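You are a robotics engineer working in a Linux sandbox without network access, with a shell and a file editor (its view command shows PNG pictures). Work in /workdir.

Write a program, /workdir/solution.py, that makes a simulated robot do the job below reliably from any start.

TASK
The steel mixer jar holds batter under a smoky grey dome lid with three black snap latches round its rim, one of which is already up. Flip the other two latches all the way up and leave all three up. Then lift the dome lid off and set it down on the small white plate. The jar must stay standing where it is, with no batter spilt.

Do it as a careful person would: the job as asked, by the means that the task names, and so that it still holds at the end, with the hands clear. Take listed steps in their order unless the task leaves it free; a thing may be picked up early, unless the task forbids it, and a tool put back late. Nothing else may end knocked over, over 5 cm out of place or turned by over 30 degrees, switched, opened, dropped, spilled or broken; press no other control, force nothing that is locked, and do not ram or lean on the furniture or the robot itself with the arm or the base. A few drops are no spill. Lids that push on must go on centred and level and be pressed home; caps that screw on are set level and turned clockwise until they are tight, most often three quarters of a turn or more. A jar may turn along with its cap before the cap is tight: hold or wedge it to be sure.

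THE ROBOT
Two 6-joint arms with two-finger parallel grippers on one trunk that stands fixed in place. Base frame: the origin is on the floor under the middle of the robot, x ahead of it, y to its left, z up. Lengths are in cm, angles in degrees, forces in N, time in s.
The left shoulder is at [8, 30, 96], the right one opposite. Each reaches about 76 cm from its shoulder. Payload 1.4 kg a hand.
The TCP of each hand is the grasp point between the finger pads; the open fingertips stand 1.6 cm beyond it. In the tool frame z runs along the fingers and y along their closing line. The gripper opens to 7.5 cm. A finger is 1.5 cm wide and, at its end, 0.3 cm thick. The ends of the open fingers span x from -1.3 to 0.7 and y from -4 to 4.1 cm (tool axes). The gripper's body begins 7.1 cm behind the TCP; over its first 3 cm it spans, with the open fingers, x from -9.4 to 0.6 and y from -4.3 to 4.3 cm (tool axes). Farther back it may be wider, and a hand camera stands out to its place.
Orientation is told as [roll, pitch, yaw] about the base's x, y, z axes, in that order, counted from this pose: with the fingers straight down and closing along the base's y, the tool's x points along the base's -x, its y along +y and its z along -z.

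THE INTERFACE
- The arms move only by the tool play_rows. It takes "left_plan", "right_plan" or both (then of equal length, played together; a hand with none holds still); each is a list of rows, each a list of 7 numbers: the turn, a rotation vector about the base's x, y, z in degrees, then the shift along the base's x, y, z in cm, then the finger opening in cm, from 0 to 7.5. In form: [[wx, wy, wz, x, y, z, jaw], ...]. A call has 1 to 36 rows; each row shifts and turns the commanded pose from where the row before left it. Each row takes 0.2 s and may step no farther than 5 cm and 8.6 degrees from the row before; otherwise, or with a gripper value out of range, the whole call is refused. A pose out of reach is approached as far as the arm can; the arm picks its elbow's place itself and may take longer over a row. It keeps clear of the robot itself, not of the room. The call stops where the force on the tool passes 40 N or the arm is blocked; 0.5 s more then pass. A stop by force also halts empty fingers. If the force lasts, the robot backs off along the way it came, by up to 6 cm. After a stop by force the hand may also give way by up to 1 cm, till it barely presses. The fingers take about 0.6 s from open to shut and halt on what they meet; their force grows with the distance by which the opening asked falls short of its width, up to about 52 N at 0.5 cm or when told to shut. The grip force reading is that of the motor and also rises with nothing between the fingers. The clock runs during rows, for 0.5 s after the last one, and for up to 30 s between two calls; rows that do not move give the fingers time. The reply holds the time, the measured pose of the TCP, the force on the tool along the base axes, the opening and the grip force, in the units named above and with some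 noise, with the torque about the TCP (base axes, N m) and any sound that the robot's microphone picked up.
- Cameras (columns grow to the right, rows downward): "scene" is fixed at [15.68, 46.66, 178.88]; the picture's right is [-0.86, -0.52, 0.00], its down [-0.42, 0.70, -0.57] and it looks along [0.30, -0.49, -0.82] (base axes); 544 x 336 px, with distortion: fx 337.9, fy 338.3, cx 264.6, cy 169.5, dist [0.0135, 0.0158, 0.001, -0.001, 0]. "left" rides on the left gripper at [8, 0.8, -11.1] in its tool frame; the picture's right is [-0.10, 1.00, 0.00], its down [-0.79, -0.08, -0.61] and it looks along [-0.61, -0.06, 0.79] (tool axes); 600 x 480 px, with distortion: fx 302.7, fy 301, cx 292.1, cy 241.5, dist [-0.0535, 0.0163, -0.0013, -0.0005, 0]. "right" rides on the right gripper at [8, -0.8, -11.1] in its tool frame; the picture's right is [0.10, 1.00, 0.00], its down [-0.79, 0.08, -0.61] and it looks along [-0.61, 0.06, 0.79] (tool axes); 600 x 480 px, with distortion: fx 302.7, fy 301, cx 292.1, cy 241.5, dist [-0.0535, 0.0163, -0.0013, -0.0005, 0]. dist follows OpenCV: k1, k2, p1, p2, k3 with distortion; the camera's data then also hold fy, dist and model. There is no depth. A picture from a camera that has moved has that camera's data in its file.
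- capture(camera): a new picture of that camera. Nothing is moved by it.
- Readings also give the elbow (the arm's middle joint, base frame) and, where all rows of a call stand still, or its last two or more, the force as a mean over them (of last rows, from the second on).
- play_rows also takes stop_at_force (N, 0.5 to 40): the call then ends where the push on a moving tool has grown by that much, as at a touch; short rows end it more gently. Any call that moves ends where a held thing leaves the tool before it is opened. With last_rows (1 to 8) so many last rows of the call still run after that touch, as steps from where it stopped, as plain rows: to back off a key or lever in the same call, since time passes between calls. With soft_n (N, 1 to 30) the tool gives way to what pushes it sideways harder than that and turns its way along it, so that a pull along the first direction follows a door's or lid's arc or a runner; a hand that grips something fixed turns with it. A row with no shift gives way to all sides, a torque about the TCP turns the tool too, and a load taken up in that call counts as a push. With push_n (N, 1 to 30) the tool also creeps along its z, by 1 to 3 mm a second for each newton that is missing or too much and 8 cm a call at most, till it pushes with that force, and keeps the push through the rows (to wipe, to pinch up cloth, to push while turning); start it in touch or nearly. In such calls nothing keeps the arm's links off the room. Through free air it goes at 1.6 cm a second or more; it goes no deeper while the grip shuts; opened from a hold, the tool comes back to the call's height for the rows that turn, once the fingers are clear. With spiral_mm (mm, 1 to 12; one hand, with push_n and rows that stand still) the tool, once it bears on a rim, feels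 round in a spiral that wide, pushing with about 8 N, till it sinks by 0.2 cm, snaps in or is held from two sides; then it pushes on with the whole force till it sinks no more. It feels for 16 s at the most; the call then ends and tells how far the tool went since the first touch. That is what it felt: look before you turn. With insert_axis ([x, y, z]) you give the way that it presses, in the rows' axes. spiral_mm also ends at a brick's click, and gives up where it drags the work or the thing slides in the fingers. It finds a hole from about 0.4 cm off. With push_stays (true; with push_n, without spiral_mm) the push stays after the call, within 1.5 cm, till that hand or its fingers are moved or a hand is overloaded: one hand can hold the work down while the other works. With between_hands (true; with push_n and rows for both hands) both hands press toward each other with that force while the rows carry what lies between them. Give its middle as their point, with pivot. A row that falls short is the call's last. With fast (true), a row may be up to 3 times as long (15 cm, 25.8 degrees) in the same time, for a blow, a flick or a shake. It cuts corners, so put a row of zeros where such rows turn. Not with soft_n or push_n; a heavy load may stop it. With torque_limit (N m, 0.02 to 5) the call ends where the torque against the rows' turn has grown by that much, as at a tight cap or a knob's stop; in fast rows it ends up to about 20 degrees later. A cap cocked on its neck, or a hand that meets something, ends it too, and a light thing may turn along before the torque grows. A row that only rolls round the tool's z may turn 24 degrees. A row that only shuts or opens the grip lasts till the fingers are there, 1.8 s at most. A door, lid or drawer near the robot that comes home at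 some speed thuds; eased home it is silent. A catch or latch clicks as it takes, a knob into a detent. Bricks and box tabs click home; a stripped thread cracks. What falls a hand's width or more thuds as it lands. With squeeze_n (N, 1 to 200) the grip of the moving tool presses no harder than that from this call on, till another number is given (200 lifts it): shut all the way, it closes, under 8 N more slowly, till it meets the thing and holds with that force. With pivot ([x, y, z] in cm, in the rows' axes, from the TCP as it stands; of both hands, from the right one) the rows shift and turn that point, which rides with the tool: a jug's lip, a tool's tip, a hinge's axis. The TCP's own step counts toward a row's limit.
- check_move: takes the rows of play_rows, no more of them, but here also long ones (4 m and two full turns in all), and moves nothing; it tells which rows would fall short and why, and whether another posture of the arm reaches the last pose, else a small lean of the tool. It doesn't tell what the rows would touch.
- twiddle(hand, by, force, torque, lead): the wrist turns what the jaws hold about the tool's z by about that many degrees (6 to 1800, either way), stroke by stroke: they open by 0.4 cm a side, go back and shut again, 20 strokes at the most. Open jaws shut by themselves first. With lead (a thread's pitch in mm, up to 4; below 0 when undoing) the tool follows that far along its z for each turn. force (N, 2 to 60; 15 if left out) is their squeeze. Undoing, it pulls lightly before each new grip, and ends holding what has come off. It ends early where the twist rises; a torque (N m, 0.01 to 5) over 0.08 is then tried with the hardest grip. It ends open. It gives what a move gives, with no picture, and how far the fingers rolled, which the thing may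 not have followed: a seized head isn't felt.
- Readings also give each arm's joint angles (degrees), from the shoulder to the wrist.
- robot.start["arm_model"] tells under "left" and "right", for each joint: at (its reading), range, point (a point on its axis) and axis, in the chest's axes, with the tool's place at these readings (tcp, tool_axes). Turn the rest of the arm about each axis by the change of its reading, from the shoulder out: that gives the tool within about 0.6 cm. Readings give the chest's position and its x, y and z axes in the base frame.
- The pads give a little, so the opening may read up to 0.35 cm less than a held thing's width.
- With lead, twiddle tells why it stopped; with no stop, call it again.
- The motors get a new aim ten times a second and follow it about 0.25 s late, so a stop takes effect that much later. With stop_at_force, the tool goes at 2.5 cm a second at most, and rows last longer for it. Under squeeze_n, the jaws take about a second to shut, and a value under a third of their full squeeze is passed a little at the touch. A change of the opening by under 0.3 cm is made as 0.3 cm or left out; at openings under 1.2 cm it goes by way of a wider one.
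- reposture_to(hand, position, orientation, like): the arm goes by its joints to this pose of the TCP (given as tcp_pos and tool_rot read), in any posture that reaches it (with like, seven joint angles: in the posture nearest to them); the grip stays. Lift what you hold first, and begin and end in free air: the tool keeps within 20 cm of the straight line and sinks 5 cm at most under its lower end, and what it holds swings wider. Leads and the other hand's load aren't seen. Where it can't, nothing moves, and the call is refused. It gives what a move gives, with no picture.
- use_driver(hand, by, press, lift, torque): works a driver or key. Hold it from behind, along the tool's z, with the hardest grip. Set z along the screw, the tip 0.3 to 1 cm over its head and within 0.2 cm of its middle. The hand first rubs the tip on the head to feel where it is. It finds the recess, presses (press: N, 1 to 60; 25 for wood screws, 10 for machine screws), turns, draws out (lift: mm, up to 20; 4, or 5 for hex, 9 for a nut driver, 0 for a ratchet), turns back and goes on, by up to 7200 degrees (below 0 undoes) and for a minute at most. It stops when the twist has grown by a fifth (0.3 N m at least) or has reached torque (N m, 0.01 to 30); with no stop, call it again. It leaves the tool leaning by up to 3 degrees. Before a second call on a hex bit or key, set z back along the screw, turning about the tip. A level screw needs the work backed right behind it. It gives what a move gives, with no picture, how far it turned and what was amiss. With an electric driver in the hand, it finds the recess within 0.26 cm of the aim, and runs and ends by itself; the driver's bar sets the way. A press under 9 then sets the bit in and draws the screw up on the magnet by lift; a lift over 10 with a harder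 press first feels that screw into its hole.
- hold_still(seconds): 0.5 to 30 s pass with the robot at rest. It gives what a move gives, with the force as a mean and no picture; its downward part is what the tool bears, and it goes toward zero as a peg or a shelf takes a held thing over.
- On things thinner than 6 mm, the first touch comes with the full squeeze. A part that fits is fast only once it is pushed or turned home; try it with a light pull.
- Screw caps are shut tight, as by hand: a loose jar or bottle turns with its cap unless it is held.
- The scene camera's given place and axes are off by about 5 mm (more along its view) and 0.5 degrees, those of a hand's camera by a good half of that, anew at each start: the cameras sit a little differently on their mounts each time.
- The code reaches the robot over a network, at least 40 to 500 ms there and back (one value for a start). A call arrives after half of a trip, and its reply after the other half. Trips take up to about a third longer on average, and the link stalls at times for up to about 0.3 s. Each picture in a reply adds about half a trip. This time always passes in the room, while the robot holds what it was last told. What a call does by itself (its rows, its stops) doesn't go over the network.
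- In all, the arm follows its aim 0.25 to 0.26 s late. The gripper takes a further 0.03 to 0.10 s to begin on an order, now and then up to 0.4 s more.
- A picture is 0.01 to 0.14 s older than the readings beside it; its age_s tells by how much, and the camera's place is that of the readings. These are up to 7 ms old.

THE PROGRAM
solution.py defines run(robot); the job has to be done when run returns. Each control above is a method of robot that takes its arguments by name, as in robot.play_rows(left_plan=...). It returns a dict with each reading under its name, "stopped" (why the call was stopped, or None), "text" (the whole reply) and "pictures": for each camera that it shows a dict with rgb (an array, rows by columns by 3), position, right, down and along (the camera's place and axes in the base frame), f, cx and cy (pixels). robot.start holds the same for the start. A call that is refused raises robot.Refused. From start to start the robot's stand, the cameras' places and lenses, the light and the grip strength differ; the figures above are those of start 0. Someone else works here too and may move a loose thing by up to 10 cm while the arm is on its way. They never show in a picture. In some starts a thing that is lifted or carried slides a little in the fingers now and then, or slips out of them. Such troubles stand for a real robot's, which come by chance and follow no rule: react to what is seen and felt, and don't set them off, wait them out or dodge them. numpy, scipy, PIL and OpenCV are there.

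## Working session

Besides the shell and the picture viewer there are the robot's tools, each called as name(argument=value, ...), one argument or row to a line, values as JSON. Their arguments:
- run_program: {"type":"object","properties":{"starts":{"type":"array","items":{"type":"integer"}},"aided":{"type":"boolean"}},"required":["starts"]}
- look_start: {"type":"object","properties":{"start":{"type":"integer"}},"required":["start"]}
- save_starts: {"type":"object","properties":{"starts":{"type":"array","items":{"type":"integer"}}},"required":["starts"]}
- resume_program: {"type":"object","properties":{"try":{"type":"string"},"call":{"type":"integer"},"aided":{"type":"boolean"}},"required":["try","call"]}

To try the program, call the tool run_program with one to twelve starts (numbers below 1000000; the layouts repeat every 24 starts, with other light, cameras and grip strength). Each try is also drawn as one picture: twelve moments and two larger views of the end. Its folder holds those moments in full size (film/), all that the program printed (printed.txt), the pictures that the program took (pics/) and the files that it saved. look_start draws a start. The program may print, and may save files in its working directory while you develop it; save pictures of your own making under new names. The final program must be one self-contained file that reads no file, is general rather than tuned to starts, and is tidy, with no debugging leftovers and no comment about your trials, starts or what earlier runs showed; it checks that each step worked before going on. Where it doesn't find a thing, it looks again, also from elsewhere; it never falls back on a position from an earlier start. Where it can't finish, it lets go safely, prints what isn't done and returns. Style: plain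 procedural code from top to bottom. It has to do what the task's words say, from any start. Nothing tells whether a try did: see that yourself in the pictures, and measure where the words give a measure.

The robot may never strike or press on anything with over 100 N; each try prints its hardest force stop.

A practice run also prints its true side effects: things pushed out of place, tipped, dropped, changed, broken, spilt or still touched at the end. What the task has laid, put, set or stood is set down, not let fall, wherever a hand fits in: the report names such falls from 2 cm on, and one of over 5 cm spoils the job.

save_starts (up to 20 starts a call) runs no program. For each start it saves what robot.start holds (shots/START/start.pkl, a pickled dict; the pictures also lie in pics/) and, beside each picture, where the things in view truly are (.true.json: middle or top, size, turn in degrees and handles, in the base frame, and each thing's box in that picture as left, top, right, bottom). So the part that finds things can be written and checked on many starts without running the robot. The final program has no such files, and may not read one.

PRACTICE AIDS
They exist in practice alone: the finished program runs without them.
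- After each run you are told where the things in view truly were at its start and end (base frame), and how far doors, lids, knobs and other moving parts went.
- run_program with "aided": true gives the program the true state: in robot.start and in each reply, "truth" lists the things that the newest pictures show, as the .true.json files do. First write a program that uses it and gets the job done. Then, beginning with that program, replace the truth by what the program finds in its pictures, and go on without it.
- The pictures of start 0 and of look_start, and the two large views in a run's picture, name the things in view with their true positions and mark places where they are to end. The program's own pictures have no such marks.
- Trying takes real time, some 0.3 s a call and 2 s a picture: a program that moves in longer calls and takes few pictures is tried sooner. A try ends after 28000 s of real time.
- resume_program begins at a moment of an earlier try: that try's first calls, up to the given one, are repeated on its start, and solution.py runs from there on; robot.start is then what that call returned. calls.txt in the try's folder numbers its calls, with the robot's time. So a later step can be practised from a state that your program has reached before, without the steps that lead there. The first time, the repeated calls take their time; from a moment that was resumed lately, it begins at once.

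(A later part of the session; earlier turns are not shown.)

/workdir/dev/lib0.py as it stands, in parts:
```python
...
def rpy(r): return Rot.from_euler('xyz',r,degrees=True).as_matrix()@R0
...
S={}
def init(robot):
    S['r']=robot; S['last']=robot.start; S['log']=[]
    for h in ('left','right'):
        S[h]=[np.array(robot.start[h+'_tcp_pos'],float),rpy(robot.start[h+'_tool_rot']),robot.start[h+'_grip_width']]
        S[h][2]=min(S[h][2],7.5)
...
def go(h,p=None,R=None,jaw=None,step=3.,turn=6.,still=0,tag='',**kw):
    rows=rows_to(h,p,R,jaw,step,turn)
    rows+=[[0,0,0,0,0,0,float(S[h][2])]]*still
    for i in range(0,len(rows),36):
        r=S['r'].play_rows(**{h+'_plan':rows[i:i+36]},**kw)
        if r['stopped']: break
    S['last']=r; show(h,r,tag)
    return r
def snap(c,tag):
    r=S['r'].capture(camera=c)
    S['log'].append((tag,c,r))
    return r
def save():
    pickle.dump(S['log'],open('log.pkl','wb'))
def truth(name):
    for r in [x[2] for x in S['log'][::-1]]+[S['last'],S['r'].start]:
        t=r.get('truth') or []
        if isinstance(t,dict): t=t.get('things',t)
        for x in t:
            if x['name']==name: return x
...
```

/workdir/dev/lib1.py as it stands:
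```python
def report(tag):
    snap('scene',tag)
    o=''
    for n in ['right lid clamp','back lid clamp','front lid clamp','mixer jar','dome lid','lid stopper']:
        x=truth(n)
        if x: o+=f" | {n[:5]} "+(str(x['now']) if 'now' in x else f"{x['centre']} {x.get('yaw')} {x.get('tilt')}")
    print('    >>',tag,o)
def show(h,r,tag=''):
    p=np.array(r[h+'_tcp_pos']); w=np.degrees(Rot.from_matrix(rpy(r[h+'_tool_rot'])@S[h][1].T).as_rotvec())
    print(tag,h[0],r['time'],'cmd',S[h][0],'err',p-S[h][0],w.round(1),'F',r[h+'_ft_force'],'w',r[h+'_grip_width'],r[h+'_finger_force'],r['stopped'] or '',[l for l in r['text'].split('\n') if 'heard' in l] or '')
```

run_program(
  starts=[2],
  aided=true,
)

```text
start 2: the program ran to its end; ended at 65 s after 43 calls; force stops 0; side effects: none; picture: runs/007_start2/film.png
truly, at the start (base frame, cm): back lid clamp middle [51.7, -5.9, 107.8], turned to -0.0 degrees (shut 0.0, open 115.0); right lid clamp middle [51.8, 8.0, 107.8], turned to -0.0 degrees (shut 0.0, open 115.0); mixer jar middle [57.4, 0.7, 99.4], turned -13.0 degrees; side plate middle [44.0, 27.0, 91.0], turned -90.0 degrees; dome lid middle [56.0, 1.0, 111.7], turned -13.0 degrees; lid stopper middle [56.3, 0.9, 117.1], turned -13.0 degrees; potato stick middle [64.0, -37.5, 93.3], turned 58.0 degrees; purple spoon middle [69.9, 32.2, 90.7], turned -6.0 degrees; potato stick middle [65.6, -42.3, 92.2], turned -17.0 degrees; potato stick middle [66.1, -40.5, 92.9], turned -2.0 degrees; black board middle [62.0, 1.9, 90.4], turned -50.0 degrees; potato stick middle [66.7, -43.5, 92.5], turned -5.0 degrees; potato stick middle [66.9, -39.2, 92.1], turned -20.0 degrees
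truly, at the end (base frame, cm): back lid clamp middle [51.8, -6.5, 111.3], turned to 115.0 degrees (shut 0.0, open 115.0); right lid clamp middle [52.4, 7.9, 107.8], turned to -0.0 degrees (shut 0.0, open 115.0); mixer jar middle [57.9, 0.4, 99.4], turned -14.0 degrees; dome lid middle [56.4, 0.8, 111.7], turned -14.0 degrees; lid stopper middle [56.7, 0.7, 117.1], turned -14.0 degrees; side plate middle [44.0, 27.0, 91.0], turned -90.0 degrees; front lid clamp middle [65.1, 0.5, 111.3], turned to 114.5 degrees (shut 0.0, open 115.0); black board middle [62.0, 1.8, 90.4], turned -50.0 degrees; purple spoon middle [69.9, 32.2, 90.7], turned -6.0 degrees; potato stick middle [64.0, -37.5, 93.3], turned 58.0 degrees
truly, parts that move: back lid clamp turns from 0 (shut) to 115 (open) degrees: -0 at the start, -0 to 115 on the way, 115 at the end; right lid clamp turns from 0 (shut) to 115 (open) degrees: -0 at the start, -0 to -0 on the way, -0 at the end; front lid clamp turns from 0 (shut) to 115 (open) degrees: 114.8 at the start, 114.5 to 114.8 on the way, 114.5 at the end
ght -0.0 | back  -0.0 | front 114.7 | mixer [57.8, 0.4, 99.4] -15.0 0 | dome  [56.3, 0.8, 111.7] -15.0 0 | lid s [56.6, 0.8, 117.1] -15.0 0
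[-0.56 -0.83  0.  ] 55.99250758026772
 r 36.0 cmd [ 48.64 -10.48 105.74] err [-0.21 -0.22  0.19] [-0.1 -0.5  0.3] F [-0.2, -1.8, 1.3] w 3.5 0.1  
  fix r 37.0 cmd [ 48.81 -10.3  105.58] err [-0.3  -0.19 -0.08] [-0.2  0.1  0.2] F [-1.8, -1.3, 1.7] w 3.5 0.1  
  fix r 38.0 cmd [ 48.91 -10.29 105.77] err [-0.33 -0.17 -0.17] [-0.1 -0.   0.3] F [-2.7, -1.4, 0.0] w 3.5 0.0  
  fix r 39.1 cmd [ 48.96 -10.31 105.88] err [-0.22 -0.15  0.02] [-0.1 -0.3  0.3] F [-3.4, -1.5, 0.0] w 3.5 0.1  
 r 40.7 cmd [ 50.88  -7.16 105.74] err [-0.14 -0.12  0.14] [ 0.2 -0.2  0.4] F [-3.4, -1.5, 0.2] w 3.5 0.0  
  fix r 41.7 cmd [ 50.98  -7.07 105.62] err [-0.13 -0.13  0.31] [ 0.2 -0.3  0.4] F [-3.8, -1.4, 0.6] w 3.5 0.0  
  fix r 42.7 cmd [ 51.01  -7.04 105.47] err [-0.14 -0.13  0.29] [ 0.2 -0.1  0.4] F [-2.8, -1.3, 1.0] w 3.5 0.0  
 r 45.1 cmd [ 51.01  -7.04 105.47] err [-0.14 -0.06  0.23] [ 0.2 -0.1  0.5] F [-3.0, -1.1, 0.6] w 1.56 18.2  
 r 48.4 cmd [ 49.77  -8.87 108.86] err [-0.05 -0.36 -0.05] [-0.3  0.3 -0.5] F [-9.3, -3.6, -6.8] w 1.54 17.4  
 r 50.2 cmd [ 49.77  -8.87 108.86] err [-0.04 -0.41 -0.03] [-0.2  0.2 -0.5] F [-0.7, -0.1, 0.1] w 3.55 0.1  
    >> rel  | right -0.0 | back  49.2 | front 114.6 | mixer [57.9, 0.4, 99.4] -14.0 0 | dome  [56.4, 0.8, 111.7] -14.0 0 | lid s [56.7, 0.7, 117.1] -14.0 0
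 r 51.4 cmd [ 48.09 -11.36 108.86] err [ 0.08  0.21 -0.31] [-0.7  0.9 -0.3] F [6.6, 2.1, 4.1] w 3.55 0.1  
 r 54.7 cmd [ 48.31 -11.62 104.23] err [0.1  0.04 0.49] [ 0.  -0.3  0.1] F [0.0, 0.3, 1.7] w 0.58 0.2  
 r 56.1 cmd [ 49.98  -9.13 104.23] err [-0.28 -0.32  0.28] [ 0.2 -0.   0.3] F [-3.2, -1.4, 0.3] w 0.58 0.0  
 r 60.5 cmd [ 50.27  -8.7  112.67] err [-0.13 -0.25 -0.49] [-0.1  1.3 -0. ] F [-6.6, -2.4, -3.9] w 0.58 0.2  
 r 61.5 cmd [ 47.48 -12.85 110.67] err [ 0.21  0.15 -0.12] [ 0.   1.  -0.1] F [5.0, 1.1, 1.8] w 0.58 0.0  
    >> end  | right -0.0 | back  115.0 | front 114.5 | mixer [57.9, 0.4, 99.4] -14.0 0 | dome  [56.4, 0.8, 111.7] -14.0 0 | lid s [56.7, 0.7, 117.1] -14.0 0
 r 63.6 cmd [ 42.  -4. 113.] err [-0.14  0.07 -0.03] [ 0.1 -0.2  0.4] F [-3.0, -3.2, -4.9] w 7.49 0.0  
 l 64.6 cmd [ 46.  18. 110.] err [ 0.16 -0.22 -0.32] [-0.3  0.5 -0.2] F [2.9, -1.7, 0.3] w 4.03 0.0  
    >> x  | right -0.0 | back  115.0 | front 114.5 | mixer [57.9, 0.4, 99.4] -14.0 0 | dome  [56.4, 0.8, 111.7] -14.0 0 | lid s [56.7, 0.7, 117.1] -14.0 0
```

```bash
cd /workdir; cut -c1-170 runs/007_start2/printed.txt | sed -n 4,24p; cat runs/007_start2/calls.txt | tail -3
```

```text
[-0.51  0.86  0.  ] -59.33107335028507
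 l 9.9 cmd [ 49.05  12.78 105.74] err [-0.18  0.03 -0.01] [0.1 0.5 0.7] F [-3.6, -0.1, 1.4] w 3.5 0.0  
  fix l 10.9 cmd [ 49.2   12.75 105.74] err [-0.2   0.03 -0.11] [0.  0.5 0.7] F [-3.0, 1.0, 0.6] w 3.5 0.1  
 l 12.5 cmd [ 51.09   9.34 105.74] err [-0.37  0.12  0.25] [-0.1 -0.2 -0.1] F [-4.4, 2.4, 0.5] w 3.48 0.2  
  fix l 13.5 cmd [ 51.39   9.24 105.53] err [-0.41  0.27  0.47] [-0.1 -0.4 -0. ] F [-5.9, 3.1, 0.6] w 3.48 0.1  
  fix l 14.6 cmd [ 51.48   9.1  105.32] err [-0.26  0.39  0.69] [-0.2 -0.8  0.2] F [-6.0, 3.8, 1.4] w 3.5 0.1  
  fix l 15.6 cmd [ 51.38   8.98 105.1 ] err [-0.17  0.51  0.9 ] [-0.2 -0.8  0.3] F [-3.5, 3.7, 1.4] w 3.5 0.1  
 l 18.4 cmd [ 51.38   8.98 105.1 ] err [0.1  0.61 0.93] [-0.3 -1.6  1. ] F [-2.4, 2.5, 0.3] w 0.0 2.0  
 l 21.6 cmd [ 50.25  10.88 108.49] err [-0.17  0.1   0.34] [-0.5  0.  -0.1] F [-7.1, 2.0, -5.2] w 0.0 2.8  
 l 23.0 cmd [ 50.25  10.88 108.49] err [-0.14  0.12  0.38] [-0.4 -0.1  0.1] F [-5.1, 0.5, -3.7] w 3.5 0.1  
    >> rel  | right -0.0 | back  -0.0 | front 114.7 | mixer [57.8, 0.4, 99.4] -15.0 0 | dome  [56.3, 0.8, 111.7] -15.0 0 | lid s [56.6, 0.8, 117.1] -15.0 0
 l 24.1 cmd [ 48.72  13.46 108.49] err [ 0.37 -0.04 -0.15] [0.2 0.2 0.3] F [9.3, -2.3, 5.3] w 3.5 0.0  
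 l 26.9 cmd [ 48.98  13.65 104.23] err [ 0.03 -0.17  0.45] [ 0.  -0.4 -0.2] F [-1.4, -0.8, 1.5] w 0.62 0.1  
 l 28.3 cmd [ 50.51  11.07 104.23] err [-0.26  0.09  0.36] [-0.1 -0.4 -0. ] F [-3.9, 1.0, 2.1] w 0.62 0.0  
 l 32.7 cmd [ 50.77  10.62 112.67] err [-0.1   0.12 -0.02] [-0.1 -0.2  0. ] F [-4.8, 1.2, -2.2] w 0.62 0.0  
 l 33.7 cmd [ 48.22  14.93 110.67] err [ 0.42 -0.11 -0.09] [0.  0.6 0.3] F [5.9, -0.7, 1.9] w 0.62 0.0  
    >> end  | right -0.0 | back  -0.0 | front 114.7 | mixer [57.8, 0.4, 99.4] -15.0 0 | dome  [56.3, 0.8, 111.7] -15.0 0 | lid s [56.6, 0.8, 117.1] -15.0 0
[-0.56 -0.83  0.  ] 55.99250758026772
 r 36.0 cmd [ 48.64 -10.48 105.74] err [-0.21 -0.22  0.19] [-0.1 -0.5  0.3] F [-0.2, -1.8, 1.3] w 3.5 0.1  
  fix r 37.0 cmd [ 48.81 -10.3  105.58] err [-0.3  -0.19 -0.08] [-0.2  0.1  0.2] F [-1.8, -1.3, 1.7] w 3.5 0.1  
  fix r 38.0 cmd [ 48.91 -10.29 105.77] err [-0.33 -0.17 -0.17] [-0.1 -0.   0.3] F [-2.7, -1.4, 0.0] w 3.5 0.0  
41 64.7 s capture
42 64.8 s capture
43 65.0 s capture
```

```bash
cd /workdir/dev; cat > e6.py <<'E'
Z=np.array([0,0,1.])
def run(robot):
    init(robot)
    j=np.array(truth('mixer jar')['centre']); C=np.array([j[0]-1.4,j[1]+.3,0])
    def view(h,az,pitch,d,z,tag,jaw=None):
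        u=np.array([np.cos(np.radians(az)),np.sin(np.radians(az)),0])
        go(h,C-u*d+[0,0,z],rpy([0,pitch,az]),jaw=jaw,still=2)
        snap(h,tag)
    for h,s in (('left',1),('right',-1)):
        p=S[h][0].copy(); p[2]=104; p[0]=min(p[0],29)
        go(h,p)
        go(h,[30,s*42,110],rpy([0,-45,0]),still=1); snap(h,'home')
    snap('scene','s')
    for h,s in (('left',1),('right',-1)):
        az=-59*s
        view(h,az,-60,21,112,'far')
        view(h,az,-80,15,106,'p80',jaw=4.5)
        view(h,az,-95,15,106,'p95')
        view(h,az,-95,12.5,106,'p95n')
        view(h,az,-60,15,110,'p60',jaw=7.5)
        view(h,-28*s,-60,15,111,'side')
        view(h,-28*s,-75,9,118,'knob')
        view(h,-28*s,-60,20,114,'back')
        go(h,[30,s*42,110],rpy([0,-45,0]))
    save()
E
cat lib0.py lib1.py e6.py > ../solution.py
```

```text
(no output)
```

run_program(
  starts=[0,1,2,4,5,7,8,9,11,22],
  aided=true,
)

```text
start 0: the program ran to its end; ended at 47 s after 41 calls; force stops 0; side effects: none; picture: runs/008_start0/film.png
truly, at the start (base frame, cm): back lid clamp middle [56.7, -5.9, 107.8], turned to -0.0 degrees (shut 0.0, open 115.0); right lid clamp middle [56.8, 8.0, 107.8], turned to -0.0 degrees (shut 0.0, open 115.0); mixer jar middle [62.4, 0.7, 99.4], turned -13.0 degrees; side plate middle [49.0, 27.0, 91.0], turned -90.0 degrees; right pot cupboard door middle [38.9, -32.4, 51.0], turned to 0.0 degrees (shut 0.0, open 108.0); potato stick middle [69.0, -37.5, 93.3], turned 58.0 degrees; potato stick middle [71.1, -40.5, 92.9], turned -2.0 degrees; potato stick middle [70.6, -42.3, 92.2], turned -17.0 degrees; potato stick middle [71.9, -38.3, 92.3], turned -23.0 degrees; left pot cupboard door middle [38.9, 12.4, 51.0],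 turned to 0.0 degrees (shut 0.0, open 108.0); scalloped glass bowl middle [72.0, -39.5, 92.6], turned -90.0 degrees; potato stick middle [71.7, -43.5, 92.5], turned -5.0 degrees; potato stick middle [73.9, -36.1, 92.1], turned -26.0 degrees; potato stick middle [74.1, -38.2, 92.3], turned -21.0 degrees
truly, at the end (base frame, cm): back lid clamp middle [56.7, -5.9, 107.8], turned to -0.0 degrees (shut 0.0, open 115.0); right lid clamp middle [56.8, 8.0, 107.8], turned to -0.0 degrees (shut 0.0, open 115.0); mixer jar middle [62.4, 0.7, 99.4], turned -13.0 degrees; side plate middle [49.0, 27.0, 91.0], turned -90.0 degrees; potato stick middle [69.0, -37.5, 93.3], turned 58.0 degrees; potato stick middle [70.6, -42.3, 92.2], turned -17.0 degrees; potato stick middle [71.1, -40.5, 92.9], turned -2.0 degrees
truly, parts that move: back lid clamp turns from 0 (shut) to 115 (open) degrees: -0 at the start, -0 to -0 on the way, -0 at the end; right lid clamp turns from 0 (shut) to 115 (open) degrees: -0 at the start, -0 to -0 on the way, -0 at the end; right pot cupboard door turns from 0 (shut) to 108 (open) degrees: 0 at the start, 0 to 0 on the way, 0 at the end; left pot cupboard door turns from 0 (shut) to 108 (open) degrees: 0 at the start, 0 to 0 on the way, 0 at the end; front lid clamp turns from 0 (shut) to 115 (open) degrees: 114.8 at the start, 114.8 to 114.8 on the way, 114.8 at the end
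 l 1.8 cmd [ 29.    30.09 104.  ] err [ 0.2   0.03 -0.87] [-0.   0.9 -0. ] F [1.9, 1.2, -1.7] w 7.51 0.0  
 l 4.1 cmd [ 30.  42. 110.] err [-0.13  0.01 -0.29] [-0.   0.3  0.3] F [1.7, 0.4, 1.5] w 7.51 0.1  
 r 6.0 cmd [ 29.   -30.02 104.  ] err [ 0.12 -0.03 -0.69] [0.1 0.1 0. ] F [3.6, 0.7, 1.8] w 7.51 0.0  
 r 8.3 cmd [ 30. -42. 110.] err [-0.19 -0.08 -0.11] [-0.1  0.4 -0.5] F [1.6, 0.0, 2.9] w 7.51 0.0  
 l 11.6 cmd [ 50.18  19.   112.  ] err [ 0.02  0.4  -0.14] [ 0.1 -0.3  0.8] F [-5.1, 0.0, -3.7] w 7.51 0.1  
 l 13.5 cmd [ 53.27  13.86 106.  ] err [0.3  0.43 0.6 ] [ 0.1 -1.1  0.8] F [0.4, 1.1, 2.1] w 4.51 0.1  
 l 15.1 cmd [ 53.27  13.86 106.  ] err [ 0.04 -0.08  0.33] [-0.1 -1.1  0. ] F [-0.2, -0.9, 2.3] w 4.51 0.1  
 l 16.4 cmd [ 54.56  11.71 106.  ] err [-0.29  0.27 -0.11] [-0.3 -0.3  0. ] F [-4.4, 0.9, -0.4] w 4.51 0.0  
 l 18.6 cmd [ 53.27  13.86 110.  ] err [-0.29  0.24 -0.22] [-0.5 -0.4  0.3] F [-4.9, 0.5, -3.5] w 7.51 0.0  
 l 20.9 cmd [ 47.76   8.04 111.  ] err [ 0.04  0.11 -0.6 ] [0.  0.2 0. ] F [5.3, -0.2, 1.9] w 7.51 0.0  
 l 22.7 cmd [ 53.05   5.23 118.  ] err [-0.38  0.19 -0.26] [ 0.3 -0.   0.1] F [-3.9, 2.4, -3.1] w 7.51 0.1  
 l 24.6 cmd [ 43.34  10.39 114.  ] err [ 0.14 -0.18 -0.32] [-0.4 -0.3  0.1] F [2.4, -2.5, 1.3] w 7.51 0.1  
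 l 27.6 cmd [ 30.  42. 110.] err [-0.04 -0.14 -0.43] [ 0.4 -0.4  0.2] F [-0.3, -4.1, -5.1] w 7.51 0.0  
 r 30.8 cmd [ 50.18 -17.   112.  ] err [-0.   -0.42  0.02] [-0.3 -0.3 -0.6] F [-3.8, -0.1, -3.3] w 7.51 0.1  
 r 32.6 cmd [ 53.27 -11.86 106.  ] err [ 0.09 -0.32  0.74] [-0.  -1.3 -0.9] F [-0.2, -0.8, 3.2] w 4.51 0.0  
 r 34.2 cmd [ 53.27 -11.86 106.  ] err [-0.07  0.09  0.56] [ 0.  -0.5 -0.2] F [0.0, 0.8, 3.2] w 4.51 0.0  
 r 35.5 cmd [ 54.56  -9.71 106.  ] err [-0.58 -0.09 -0.11] [0.1 0.2 0. ] F [-3.2, -0.7, -0.7] w 4.51 0.1  
 r 37.7 cmd [ 53.27 -11.86 110.  ] err [-0.24  0.05  0.16] [ 0.5 -0.3 -0.1] F [-5.5, -0.6, -3.3] w 7.51 0.1  
 r 40.2 cmd [ 47.76  -6.04 111.  ] err [ 0.02  0.11 -0.22] [-0.3  0.2  0.3] F [3.6, 1.7, 1.8] w 7.51 0.1  
 r 42.0 cmd [ 53.05  -3.23 118.  ] err [-0.18 -0.42 -0.12] [-0.1  0.5 -0. ] F [-4.2, -2.4, -3.4] w 7.51 0.0  
 r 43.9 cmd [ 43.34  -8.39 114.  ] err [-0.08  0.21 -0.17] [-0.2 -0.   0.2] F [0.8, -0.5, -0.3] w 7.51 0.0  
 r 47.1 cmd [ 30. -42. 110.] err [-0.13 -0.26 -0.11] [-0.4 -0.1 -0.2] F [-0.4, 1.7, -2.6] w 7.51 0.1

start 1: the program ran to its end; ended at 46 s after 41 calls; force stops 0; side effects: none; picture: runs/008_start1/film.png
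truly, at the start (base frame, cm): back lid clamp middle [51.7, -10.9, 107.8], turned to -0.0 degrees (shut 0.0, open 115.0); right lid clamp middle [51.8, 3.0, 107.8], turned to -0.0 degrees (shut 0.0, open 115.0); mixer jar middle [57.4, -4.3, 99.4], turned -13.0 degrees; side plate middle [44.0, 22.0, 91.0], turned -90.0 degrees; potato stick middle [64.0, -42.5, 93.3], turned 58.0 degrees; purple spoon middle [69.9, 27.2, 90.7], turned -6.0 degrees; dome lid middle [56.0, -4.0, 111.7], turned -13.0 degrees; potato stick middle [65.6, -47.3, 92.2], turned -17.0 degrees; potato stick middle [66.1, -45.5, 92.9], turned -2.0 degrees; lid stopper middle [56.3, -4.1, 117.1], turned -13.0 degrees; potato stick middle [66.7, -48.5, 92.5], turned -5.0 degrees; potato stick middle [66.3, -46.3, 91.9], turned -15.0 degrees
truly, at the end (base frame, cm): back lid clamp middle [51.7, -10.9, 107.8], turned to -0.0 degrees (shut 0.0, open 115.0); right lid clamp middle [51.8, 3.0, 107.8], turned to -0.0 degrees (shut 0.0, open 115.0); mixer jar middle [57.4, -4.3, 99.4], turned -13.0 degrees; side plate middle [44.0, 22.0, 91.0], turned -90.0 degrees; potato stick middle [64.0, -42.5, 93.3], turned 58.0 degrees; potato stick middle [66.1, -45.5, 92.9], turned -2.0 degrees; potato stick middle [65.6, -47.3, 92.2], turned -17.0 degrees; potato stick middle [66.9, -43.3, 92.3], turned -23.0 degrees; potato stick middle [66.3, -46.3, 91.9], turned -15.0 degrees; potato stick middle [66.7, -48.5, 92.5], turned -5.0 degrees; potato stick middle [66.9, -44.2, 92.1], turned -20.0 degrees; scalloped glass bowl middle [67.0, -44.5, 92.6], turned -90.0 degrees; potato stick middle [67.5, -45.5, 92.1], turned -19.0 degrees; potato stick middle [67.6, -41.8, 92.0], turned -22.0 degrees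; potato stick middle [68.9, -41.1, 92.1], turned -26.0 degrees; potato stick middle [69.1, -43.2, 92.3], turned -21.0 degrees
truly, parts that move: back lid clamp turns from 0 (shut) to 115 (open) degrees: -0 at the start, -0 to -0 on the way, -0 at the end; right lid clamp turns from 0 (shut) to 115 (open) degrees: -0 at the start, -0 to -0 on the way, -0 at the end; kitchen scale tare button slides from 0 (shut) to 2 (open) mm: -0 at the start, -0 to -0 on the way, -0 at the end; front lid clamp turns from 0 (shut) to 115 (open) degrees: 114.8 at the start, 114.8 to 114.8 on the way, 114.8 at the end
 l 0.8 cmd [ 29.    29.82 104.  ] err [ 1.31  0.   -0.75] [0.  0.2 0. ] F [4.6, 0.1, 4.6] w 7.51 0.1  
 l 3.2 cmd [ 30.  42. 110.] err [ 1.21  0.06 -0.83] [-0.1  0.2  0.6] F [1.7, 1.5, 1.9] w 7.51 0.0  
 r 4.0 cmd [ 23.62 -46.19 104.  ] err [ 0.    0.   -0.59] [0. 0. 0.] F [-0.8, -0.1, -0.1] w 7.51 0.0  
 r 6.4 cmd [ 30. -42. 110.] err [-0.02 -0.05 -0.56] [-0.4  0.4 -0.1] F [-0.4, 0.0, -0.7] w 7.51 0.0  
 l 9.8 cmd [ 45.18  14.   112.  ] err [ 0.76  0.33 -1.05] [0.1 0.6 0.8] F [-2.1, -0.3, -2.4] w 7.51 0.0  
 l 11.7 cmd [ 48.27   8.86 106.  ] err [ 1.37  0.25 -0.08] [-0.2 -0.9  0.5] F [0.5, 0.5, 2.1] w 4.49 0.0  
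 l 13.4 cmd [ 48.27   8.86 106.  ] err [ 1.11 -0.19 -0.15] [-0.2 -0.7  0.1] F [0.3, -0.9, 2.1] w 4.49 0.0  
 l 14.8 cmd [ 49.56   6.71 106.  ] err [ 0.8   0.1  -0.71] [-0.3  0.1 -0. ] F [-3.3, 1.9, 1.2] w 4.49 0.0  
 l 17.1 cmd [ 48.27   8.86 110.  ] err [ 0.93 -0.05 -0.68] [-0.6 -0.2  0.1] F [-4.6, 1.5, -3.1] w 7.51 0.0  
 l 19.5 cmd [ 42.76   3.04 111.  ] err [ 1.17 -0.16 -1.37] [ 0.3 -0.  -0.3] F [-0.4, -0.4, -0.8] w 7.51 0.1  
 l 21.4 cmd [ 48.05   0.23 118.  ] err [ 0.64 -0.3  -0.91] [-0.   0.5  0.1] F [-2.6, 2.1, -2.9] w 7.51 0.1  
 l 23.2 cmd [ 38.34   5.39 114.  ] err [ 1.39 -0.11 -0.62] [-0.3 -1.  -0.2] F [3.0, -0.9, 1.5] w 7.51 0.1  
 l 26.5 cmd [ 30.  42. 110.] err [ 0.88 -0.02 -1.13] [ 0.1 -0.2  0.1] F [0.2, -3.2, -5.8] w 7.51 0.0  
 r 29.7 cmd [ 45.18 -22.   112.  ] err [-0.01 -0.26 -0.7 ] [-0.2  0.1 -0.9] F [-4.6, 0.5, -3.1] w 7.51 0.0  
 r 31.6 cmd [ 48.27 -16.86 106.  ] err [ 0.17 -0.51 -0.01] [-0.4 -1.1 -0.6] F [0.2, 0.3, 1.1] w 4.49 0.2  
 r 33.3 cmd [ 48.27 -16.86 106.  ] err [ 0.03  0.02 -0.07] [-0.1 -0.8 -0.2] F [-0.3, 0.9, 2.8] w 4.49 0.1  
 r 34.5 cmd [ 49.56 -14.71 106.  ] err [-0.5  -0.28 -0.59] [ 0.2 -0.1 -0.1] F [-2.9, -1.5, -0.1] w 4.49 0.0  
 r 36.8 cmd [ 48.27 -16.86 110.  ] err [-0.26  0.07 -0.59] [ 0.4 -0.3 -0.4] F [-4.4, 0.2, -2.8] w 7.51 0.1  
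 r 39.1 cmd [ 42.76 -11.04 111.  ] err [ 0.22 -0.03 -0.85] [-0.2 -0.1  0.2] F [2.4, -0.4, 1.7] w 7.51 0.0  
 r 41.0 cmd [ 48.05  -8.23 118.  ] err [-0.31 -0.1  -0.97] [-0.2  0.4 -0.2] F [-4.0, -2.4, -2.8] w 7.51 0.1  
 r 42.9 cmd [ 38.34 -13.39 114.  ] err [ 0.4  -0.03 -0.4 ] [-0.  -0.7 -0.2] F [1.9, 1.2, 2.3] w 7.51 0.1  
 r 45.8 cmd [ 30. -42. 110.] err [ 0.04  0.18 -0.7 ] [-0.1 -0.1 -0.1] F [-3.0, 1.5, -5.6] w 7.51 0.0

start 2: the program ran to its end; ended at 47 s after 41 calls; force stops 0; side effects: none; picture: runs/008_start2/film.png
truly, at the start (base frame, cm): back lid clamp middle [51.7, -5.9, 107.8], turned to -0.0 degrees (shut 0.0, open 115.0); right lid clamp middle [51.8, 8.0, 107.8], turned to -0.0 degrees (shut 0.0, open 115.0); mixer jar middle [57.4, 0.7, 99.4], turned -13.0 degrees; side plate middle [44.0, 27.0, 91.0], turned -90.0 degrees; dome lid middle [56.0, 1.0, 111.7], turned -13.0 degrees; lid stopper middle [56.3, 0.9, 117.1], turned -13.0 degrees; potato stick middle [64.0, -37.5, 93.3], turned 58.0 degrees; purple spoon middle [69.9, 32.2, 90.7], turned -6.0 degrees; potato stick middle [65.6, -42.3, 92.2], turned -17.0 degrees; potato stick middle [66.1, -40.5, 92.9], turned -2.0 degrees; black board middle [62.0, 1.9, 90.4], turned -50.0 degrees; potato stick middle [66.7, -43.5, 92.5], turned -5.0 degrees; potato stick middle [66.9, -39.2, 92.1], turned -20.0 degrees
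truly, at the end (base frame, cm): back lid clamp middle [51.7, -5.9, 107.8], turned to -0.0 degrees (shut 0.0, open 115.0); right lid clamp middle [51.8, 8.0, 107.8], turned to -0.0 degrees (shut 0.0, open 115.0); mixer jar middle [57.4, 0.7, 99.4], turned -13.0 degrees; side plate middle [44.0, 27.0, 91.0], turned -90.0 degrees; potato stick middle [64.0, -37.5, 93.3], turned 58.0 degrees; potato stick middle [65.6, -42.3, 92.2], turned -17.0 degrees; potato stick middle [66.1, -40.5, 92.9], turned -2.0 degrees; potato stick middle [66.7, -43.5, 92.5], turned -5.0 degrees; potato stick middle [66.9, -38.3, 92.3], turned -23.0 degrees; potato stick middle [66.9, -39.2, 92.1], turned -20.0 degrees; scalloped glass bowl middle [67.0, -39.5, 92.6], turned -90.0 degrees; potato stick middle [67.5, -40.5, 92.1], turned -19.0 degrees; potato stick middle [67.6, -36.8, 92.0], turned -22.0 degrees; potato stick middle [69.1, -38.2, 92.3], turned -21.0 degrees; potato stick middle [68.9, -36.1, 92.1], turned -26.0 degrees
truly, parts that move: back lid clamp turns from 0 (shut) to 115 (open) degrees: -0 at the start, -0 to -0 on the way, -0 at the end; right lid clamp turns from 0 (shut) to 115 (open) degrees: -0 at the start, -0 to -0 on the way, -0 at the end; front lid clamp turns from 0 (shut) to 115 (open) degrees: 114.8 at the start, 114.8 to 114.8 on the way, 114.8 at the end
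 l 0.8 cmd [ 29.    29.99 104.  ] err [ 1.1   0.03 -0.63] [-0.  -0.1 -0. ] F [2.8, 0.2, 1.6] w 7.49 0.1  
 l 3.2 cmd [ 30.  42. 110.] err [ 0.74  0.07 -0.58] [-0.1  0.5  0.2] F [2.7, -1.1, 1.9] w 7.49 0.1  
 r 4.2 cmd [ 23.68 -46.24 104.  ] err [-0.03  0.02 -0.54] [0. 0. 0.] F [-0.9, 0.3, -0.8] w 7.49 0.2  
 r 6.6 cmd [ 30. -42. 110.] err [ 0.1  -0.11 -0.48] [-0.4  0.3  0. ] F [0.6, -0.7, 2.6] w 7.49 0.0  
 l 10.1 cmd [ 45.18  19.   112.  ] err [ 0.51  0.16 -0.6 ] [0.2 0.  0.6] F [-2.4, -0.2, -1.0] w 7.49 0.1  
 l 12.0 cmd [ 48.27  13.86 106.  ] err [0.89 0.11 0.21] [ 0.1 -1.1  0.3] F [-0.4, 0.5, 2.1] w 4.51 0.0  
 l 13.8 cmd [ 48.27  13.86 106.  ] err [ 0.76 -0.15 -0.07] [-0.2 -0.5  0.3] F [-0.3, -0.7, 1.7] w 4.51 0.1  
 l 15.1 cmd [ 49.56  11.71 106.  ] err [ 0.57  0.1  -0.46] [-0.3  0.1  0.1] F [-3.1, 0.8, 0.5] w 4.51 0.1  
 l 17.5 cmd [ 48.27  13.86 110.  ] err [ 0.62  0.24 -0.41] [-0.5 -0.1 -0.1] F [-3.9, 0.5, -2.6] w 7.49 0.1  
 l 19.8 cmd [ 42.76   8.04 111.  ] err [ 0.73 -0.01 -0.74] [ 0.2 -0.1 -0.2] F [2.1, -0.4, 1.9] w 7.49 0.0  
 l 21.8 cmd [ 48.05   5.23 118.  ] err [ 0.18  0.23 -1.02] [ 0.1  0.5 -0.2] F [-4.5, 1.5, -2.6] w 7.49 0.1  
 l 23.8 cmd [ 38.34  10.39 114.  ] err [ 1.13 -0.25 -0.17] [-0.2 -0.9 -0.1] F [2.8, -1.0, 2.4] w 7.49 0.0  
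 l 26.7 cmd [ 30.  42. 110.] err [ 0.63  0.01 -0.18] [ 0.5 -0.3  0.3] F [-1.7, -4.2, -6.4] w 7.49 0.0  
 r 29.9 cmd [ 45.18 -17.   112.  ] err [-0.1  -0.35 -0.64] [-0.1  0.2 -0.8] F [-3.4, -0.8, -2.7] w 7.49 0.0  
 r 31.9 cmd [ 48.27 -11.86 106.  ] err [ 0.14 -0.29  0.17] [-0.  -1.1 -0.7] F [-0.8, -2.0, 2.3] w 4.51 0.0  
 r 33.6 cmd [ 48.27 -11.86 106.  ] err [ 0.03 -0.03  0.05] [ 0.2 -0.6 -0.4] F [0.3, 0.8, 1.6] w 4.51 0.1  
 r 35.0 cmd [ 49.56  -9.71 106.  ] err [-0.33 -0.3  -0.51] [ 0.3  0.1 -0.2] F [-3.4, -0.6, 1.1] w 4.51 0.0  
 r 37.3 cmd [ 48.27 -11.86 110.  ] err [-0.24 -0.16 -0.59] [ 0.7 -0.4 -0.3] F [-4.3, -0.5, -4.1] w 7.49 0.0  
 r 39.7 cmd [ 42.76  -6.04 111.  ] err [ 0.2  -0.01 -0.65] [-0.3 -0.1 -0. ] F [2.7, 1.6, 1.0] w 7.49 0.0  
 r 41.6 cmd [ 48.05  -3.23 118.  ] err [-0.37  0.05 -0.58] [ 0.1  0.3 -0. ] F [-2.4, -1.5, -1.6] w 7.49 0.1  
 r 43.6 cmd [ 38.34  -8.39 114.  ] err [ 0.4  0.1 -0.4] [ 0.2 -0.6 -0.1] F [3.1, 0.5, 1.2] w 7.49 0.0  
 r 46.8 cmd [ 30. -42. 110.] err [-0.05  0.1  -0.53] [-0.3 -0.1 -0.1] F [1.6, -1.6, 0.6] w 7.49 0.0

start 4: the program ran to its end; ended at 57 s after 41 calls; force stops 0; side effects: none; picture: runs/008_start4/film.png
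truly, at the start (base frame, cm): back lid clamp middle [51.7, -10.9, 107.8], turned to -0.0 degrees (shut 0.0, open 115.0); right lid clamp middle [51.8, 3.0, 107.8], turned to -0.0 degrees (shut 0.0, open 115.0); mixer jar middle [57.4, -4.3, 99.4], turned -13.0 degrees; side plate middle [44.0, 22.0, 91.0], turned -90.0 degrees; potato stick middle [64.0, -42.5, 93.3], turned 58.0 degrees; purple spoon middle [69.9, 27.2, 90.7], turned -6.0 degrees; dome lid middle [56.0, -4.0, 111.7], turned -13.0 degrees; potato stick middle [65.6, -47.3, 92.2], turned -17.0 degrees; potato stick middle [66.1, -45.5, 92.9], turned -2.0 degrees; potato stick middle [66.7, -48.5, 92.5], turned -5.0 degrees; potato stick middle [66.3, -46.3, 91.9], turned -15.0 degrees; lid stopper middle [56.3, -4.1, 117.1], turned -13.0 degrees
truly, at the end (base frame, cm): back lid clamp middle [51.7, -10.9, 107.8], turned to -0.0 degrees (shut 0.0, open 115.0); right lid clamp middle [51.8, 3.0, 107.8], turned to -0.0 degrees (shut 0.0, open 115.0); mixer jar middle [57.4, -4.3, 99.4], turned -13.0 degrees; side plate middle [44.0, 22.0, 91.0], turned -90.0 degrees; potato stick middle [64.0, -42.5, 93.3], turned 58.0 degrees; potato stick middle [66.1, -45.5, 92.9], turned -2.0 degrees; potato stick middle [65.6, -47.3, 92.2], turned -17.0 degrees; potato stick middle [66.9, -43.3, 92.3], turned -23.0 degrees; potato stick middle [66.3, -46.3, 91.9], turned -15.0 degrees; potato stick middle [66.7, -48.5, 92.5], turned -5.0 degrees; potato stick middle [66.9, -44.2, 92.1], turned -20.0 degrees; scalloped glass bowl middle [67.0, -44.5, 92.6], turned -90.0 degrees; potato stick middle [67.5, -45.5, 92.1], turned -19.0 degrees; potato stick middle [67.6, -41.8, 92.0], turned -22.0 degrees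; potato stick middle [68.9, -41.1, 92.1], turned -26.0 degrees; potato stick middle [69.1, -43.2, 92.3], turned -21.0 degrees
truly, parts that move: back lid clamp turns from 0 (shut) to 115 (open) degrees: -0 at the start, -0 to -0 on the way, -0 at the end; right lid clamp turns from 0 (shut) to 115 (open) degrees: -0 at the start, -0 to -0 on the way, -0 at the end; kitchen scale tare button slides from 0 (shut) to 2 (open) mm: -0 at the start, -0 to -0 on the way, -0 at the end; front lid clamp turns from 0 (shut) to 115 (open) degrees: 114.8 at the start, 114.8 to 114.8 on the way, 114.8 at the end
 l 0.9 cmd [ 29.   30.2 104. ] err [ 1.07  0.02 -0.61] [ 0.  -0.1 -0. ] F [2.6, 0.1, 2.1] w 7.52 0.0  
 l 3.5 cmd [ 30.  42. 110.] err [ 0.9  -0.03 -0.52] [-0.3  0.2  0. ] F [1.0, 1.5, 2.2] w 7.52 0.0  
 r 4.9 cmd [ 23.51 -46.11 104.  ] err [ 0.    0.   -0.61] [0. 0. 0.] F [0.6, -0.7, -0.3] w 7.52 0.0  
 r 7.5 cmd [ 30. -42. 110.] err [-0.06 -0.09 -0.55] [-0.1  0.6  0.3] F [0.9, -0.9, 2.8] w 7.52 0.1  
 l 11.8 cmd [ 45.18  14.   112.  ] err [ 0.64  0.38 -0.45] [0.1 0.2 0.6] F [-3.6, 0.1, -2.2] w 7.52 0.0  
 l 14.2 cmd [ 48.27   8.86 106.  ] err [1.15 0.3  0.19] [-0.1 -1.1  0.6] F [-0.8, 1.7, 1.9] w 4.48 0.0  
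 l 16.4 cmd [ 48.27   8.86 106.  ] err [ 0.79 -0.09 -0.03] [-0.1 -0.9  0.2] F [-0.6, -1.2, 2.2] w 4.48 0.0  
 l 18.2 cmd [ 49.56   6.71 106.  ] err [ 0.53  0.1  -0.3 ] [-0.2 -0.4  0. ] F [-2.6, 0.9, 0.0] w 4.48 0.0  
 l 21.1 cmd [ 48.27   8.86 110.  ] err [ 0.68  0.05 -0.44] [-0.6 -0.2  0.2] F [-4.0, 1.1, -2.9] w 7.52 0.2  
 l 23.9 cmd [ 42.76   3.04 111.  ] err [ 0.91 -0.01 -1.01] [ 0.3  0.2 -0.4] F [1.3, -0.5, -0.3] w 7.52 0.0  
 l 26.3 cmd [ 48.05   0.23 118.  ] err [ 0.4  -0.28 -0.64] [ 0.   0.5 -0.3] F [-3.4, 2.3, -2.7] w 7.52 0.0  
 l 28.7 cmd [ 38.34   5.39 114.  ] err [ 1.05 -0.06 -0.52] [-0.  -0.6 -0.2] F [2.5, -2.4, 2.0] w 7.52 0.1  
 l 32.5 cmd [ 30.  42. 110.] err [ 0.75 -0.04 -0.63] [ 0.4 -0.2  0.2] F [-0.6, -2.6, -3.5] w 7.52 0.0  
 r 35.9 cmd [ 45.18 -22.   112.  ] err [-0.13 -0.14 -0.72] [-0.4  0.3 -0.7] F [-3.3, 1.0, -2.5] w 7.52 0.0  
 r 38.4 cmd [ 48.27 -16.86 106.  ] err [ 0.17 -0.12  0.16] [-0.3 -1.2 -0.7] F [-0.6, -0.2, 2.6] w 4.48 0.1  
 r 40.6 cmd [ 48.27 -16.86 106.  ] err [ 0.07  0.12 -0.2 ] [-0.  -0.9 -0.1] F [0.9, 1.2, 2.9] w 4.48 0.2  
 r 42.4 cmd [ 49.56 -14.71 106.  ] err [-0.42 -0.1  -0.57] [0.  0.  0.3] F [-3.1, -1.0, -0.1] w 4.48 0.0  
 r 45.3 cmd [ 48.27 -16.86 110.  ] err [-0.25 -0.17 -0.5 ] [ 0.4 -0.1  0.1] F [-7.3, 1.3, -6.2] w 7.52 0.0  
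 r 48.1 cmd [ 42.76 -11.04 111.  ] err [ 0.06  0.01 -0.72] [0.  0.4 0.4] F [2.5, 1.1, 1.4] w 7.52 0.0  
 r 50.5 cmd [ 48.05  -8.23 118.  ] err [-0.52 -0.38 -0.89] [-0.3  0.8 -0.2] F [-2.9, -1.3, -3.3] w 7.52 0.0  
 r 52.9 cmd [ 38.34 -13.39 114.  ] err [ 0.18  0.01 -0.18] [ 0.2 -0.7 -0.2] F [3.0, -0.6, 2.1] w 7.52 0.1  
 r 56.5 cmd [ 30. -42. 110.] err [-0.1  -0.03 -0.9 ] [-0.1  0.1 -0.2] F [1.6, 0.3, -0.1] w 7.52 0.0

start 5: the program ran to its end; ended at 49 s after 41 calls; force stops 0; side effects: none; picture: runs/008_start5/film.png
truly, at the start (base frame, cm): back lid clamp middle [51.7, -5.9, 107.8], turned to -0.0 degrees (shut 0.0, open 115.0); right lid clamp middle [51.8, 8.0, 107.8], turned to -0.0 degrees (shut 0.0, open 115.0); mixer jar middle [57.4, 0.7, 99.4], turned -13.0 degrees; side plate middle [44.0, 27.0, 91.0], turned -90.0 degrees; dome lid middle [56.0, 1.0, 111.7], turned -13.0 degrees; lid stopper middle [56.3, 0.9, 117.1], turned -13.0 degrees; potato stick middle [64.0, -37.5, 93.3], turned 58.0 degrees; purple spoon middle [69.9, 32.2, 90.7], turned -6.0 degrees; potato stick middle [65.6, -42.3, 92.2], turned -17.0 degrees; potato stick middle [66.1, -40.5, 92.9], turned -2.0 degrees; potato stick middle [66.7, -43.5, 92.5], turned -5.0 degrees; black board middle [62.0, 1.9, 90.4], turned -50.0 degrees; potato stick middle [66.3, -41.3, 91.9], turned -15.0 degrees; potato stick middle [66.9, -39.2, 92.1], turned -20.0 degrees; potato stick middle [66.9, -38.3, 92.3], turned -23.0 degrees; scalloped glass bowl middle [67.0, -39.5, 92.6], turned -90.0 degrees
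truly, at the end (base frame, cm): back lid clamp middle [51.7, -5.9, 107.8], turned to -0.0 degrees (shut 0.0, open 115.0); right lid clamp middle [51.8, 8.0, 107.8], turned to -0.0 degrees (shut 0.0, open 115.0); mixer jar middle [57.4, 0.7, 99.4], turned -13.0 degrees; side plate middle [44.0, 27.0, 91.0], turned -90.0 degrees; potato stick middle [64.0, -37.5, 93.3], turned 58.0 degrees; potato stick middle [65.6, -42.3, 92.2], turned -17.0 degrees; potato stick middle [66.1, -40.5, 92.9], turned -2.0 degrees; potato stick middle [66.7, -43.5, 92.5], turned -5.0 degrees; potato stick middle [66.3, -41.3, 91.9], turned -15.0 degrees; potato stick middle [66.9, -38.3, 92.3], turned -23.0 degrees; potato stick middle [66.9, -39.2, 92.1], turned -20.0 degrees; scalloped glass bowl middle [67.0, -39.5, 92.6], turned -90.0 degrees; potato stick middle [67.5, -40.5, 92.1], turned -19.0 degrees; potato stick middle [67.2, -43.9, 91.0], turned -2.0 degrees; potato stick middle [67.6, -36.8, 92.0], turned -22.0 degrees; potato stick middle [69.1, -38.2, 92.3], turned -21.0 degrees
truly, parts that move: back lid clamp turns from 0 (shut) to 115 (open) degrees: -0 at the start, -0 to -0 on the way, -0 at the end; right lid clamp turns from 0 (shut) to 115 (open) degrees: -0 at the start, -0 to -0 on the way, -0 at the end; front lid clamp turns from 0 (shut) to 115 (open) degrees: 114.8 at the start, 114.8 to 114.8 on the way, 114.8 at the end
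 l 0.8 cmd [ 29.    30.02 104.  ] err [ 1.31  0.01 -0.76] [0. 0. 0.] F [0.3, 0.5, -0.9] w 7.49 0.1  
 l 3.3 cmd [ 30.  42. 110.] err [ 1.29 -0.08 -0.7 ] [0.1 0.5 0.3] F [1.2, 0.8, 2.5] w 7.49 0.0  
 r 4.3 cmd [ 23.82 -46.17 104.  ] err [-0.01  0.08 -0.55] [-0.  -0.   0.2] F [-4.4, 2.5, -4.6] w 7.49 0.0  
 r 6.8 cmd [ 30. -42. 110.] err [-0.18 -0.08 -0.4 ] [-0.4  0.2 -0.1] F [1.7, -0.3, 1.7] w 7.49 0.1  
 l 10.4 cmd [ 45.18  19.   112.  ] err [ 0.97 -0.01 -0.85] [0.3 0.2 0.6] F [-3.4, -0.1, -2.4] w 7.49 0.1  
 l 12.6 cmd [ 48.27  13.86 106.  ] err [ 1.29 -0.14 -0.28] [ 0.5 -0.7  0.3] F [1.0, 0.3, 2.1] w 4.5 0.0  
 l 14.4 cmd [ 48.27  13.86 106.  ] err [ 1.28 -0.26 -0.43] [ 0.3 -0.2  0.2] F [-0.8, -0.6, 2.1] w 4.5 0.1  
 l 15.9 cmd [ 49.56  11.71 106.  ] err [ 0.95 -0.16 -0.5 ] [ 0.1  0.2 -0.2] F [-3.8, 0.2, 0.3] w 4.5 0.0  
 l 18.4 cmd [ 48.27  13.86 110.  ] err [ 1.04 -0.01 -0.66] [-0.4  0.1  0.4] F [-3.9, 1.3, -2.6] w 7.49 0.1  
 l 20.9 cmd [ 42.76   8.04 111.  ] err [ 1.43 -0.23 -0.94] [ 0.   0.1 -0.4] F [2.2, -0.8, 0.1] w 7.49 0.0  
 l 22.9 cmd [ 48.05   5.23 118.  ] err [ 0.86  0.05 -0.79] [ 0.1  0.7 -0.2] F [-4.6, 1.4, -3.6] w 7.49 0.1  
 l 25.0 cmd [ 38.34  10.39 114.  ] err [ 1.64 -0.09 -0.54] [-0.2 -0.7 -0.3] F [2.8, -0.3, 2.8] w 7.49 0.0  
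 l 28.1 cmd [ 30.  42. 110.] err [ 1.03 -0.06 -0.7 ] [-0.   0.2  0.5] F [-1.6, -1.9, -5.2] w 7.49 0.1  
 r 31.4 cmd [ 45.18 -17.   112.  ] err [-0.22 -0.26 -0.26] [ 0.1 -0.1 -0.8] F [-0.9, 0.2, 0.2] w 7.49 0.0  
 r 33.4 cmd [ 48.27 -11.86 106.  ] err [ 0.1  -0.22  0.25] [-0.2 -1.3 -0.9] F [1.3, -1.1, 0.9] w 4.5 0.0  
 r 35.3 cmd [ 48.27 -11.86 106.  ] err [-0.03  0.08  0.11] [ 0.2 -0.7 -0.2] F [1.6, 0.6, 1.5] w 4.5 0.1  
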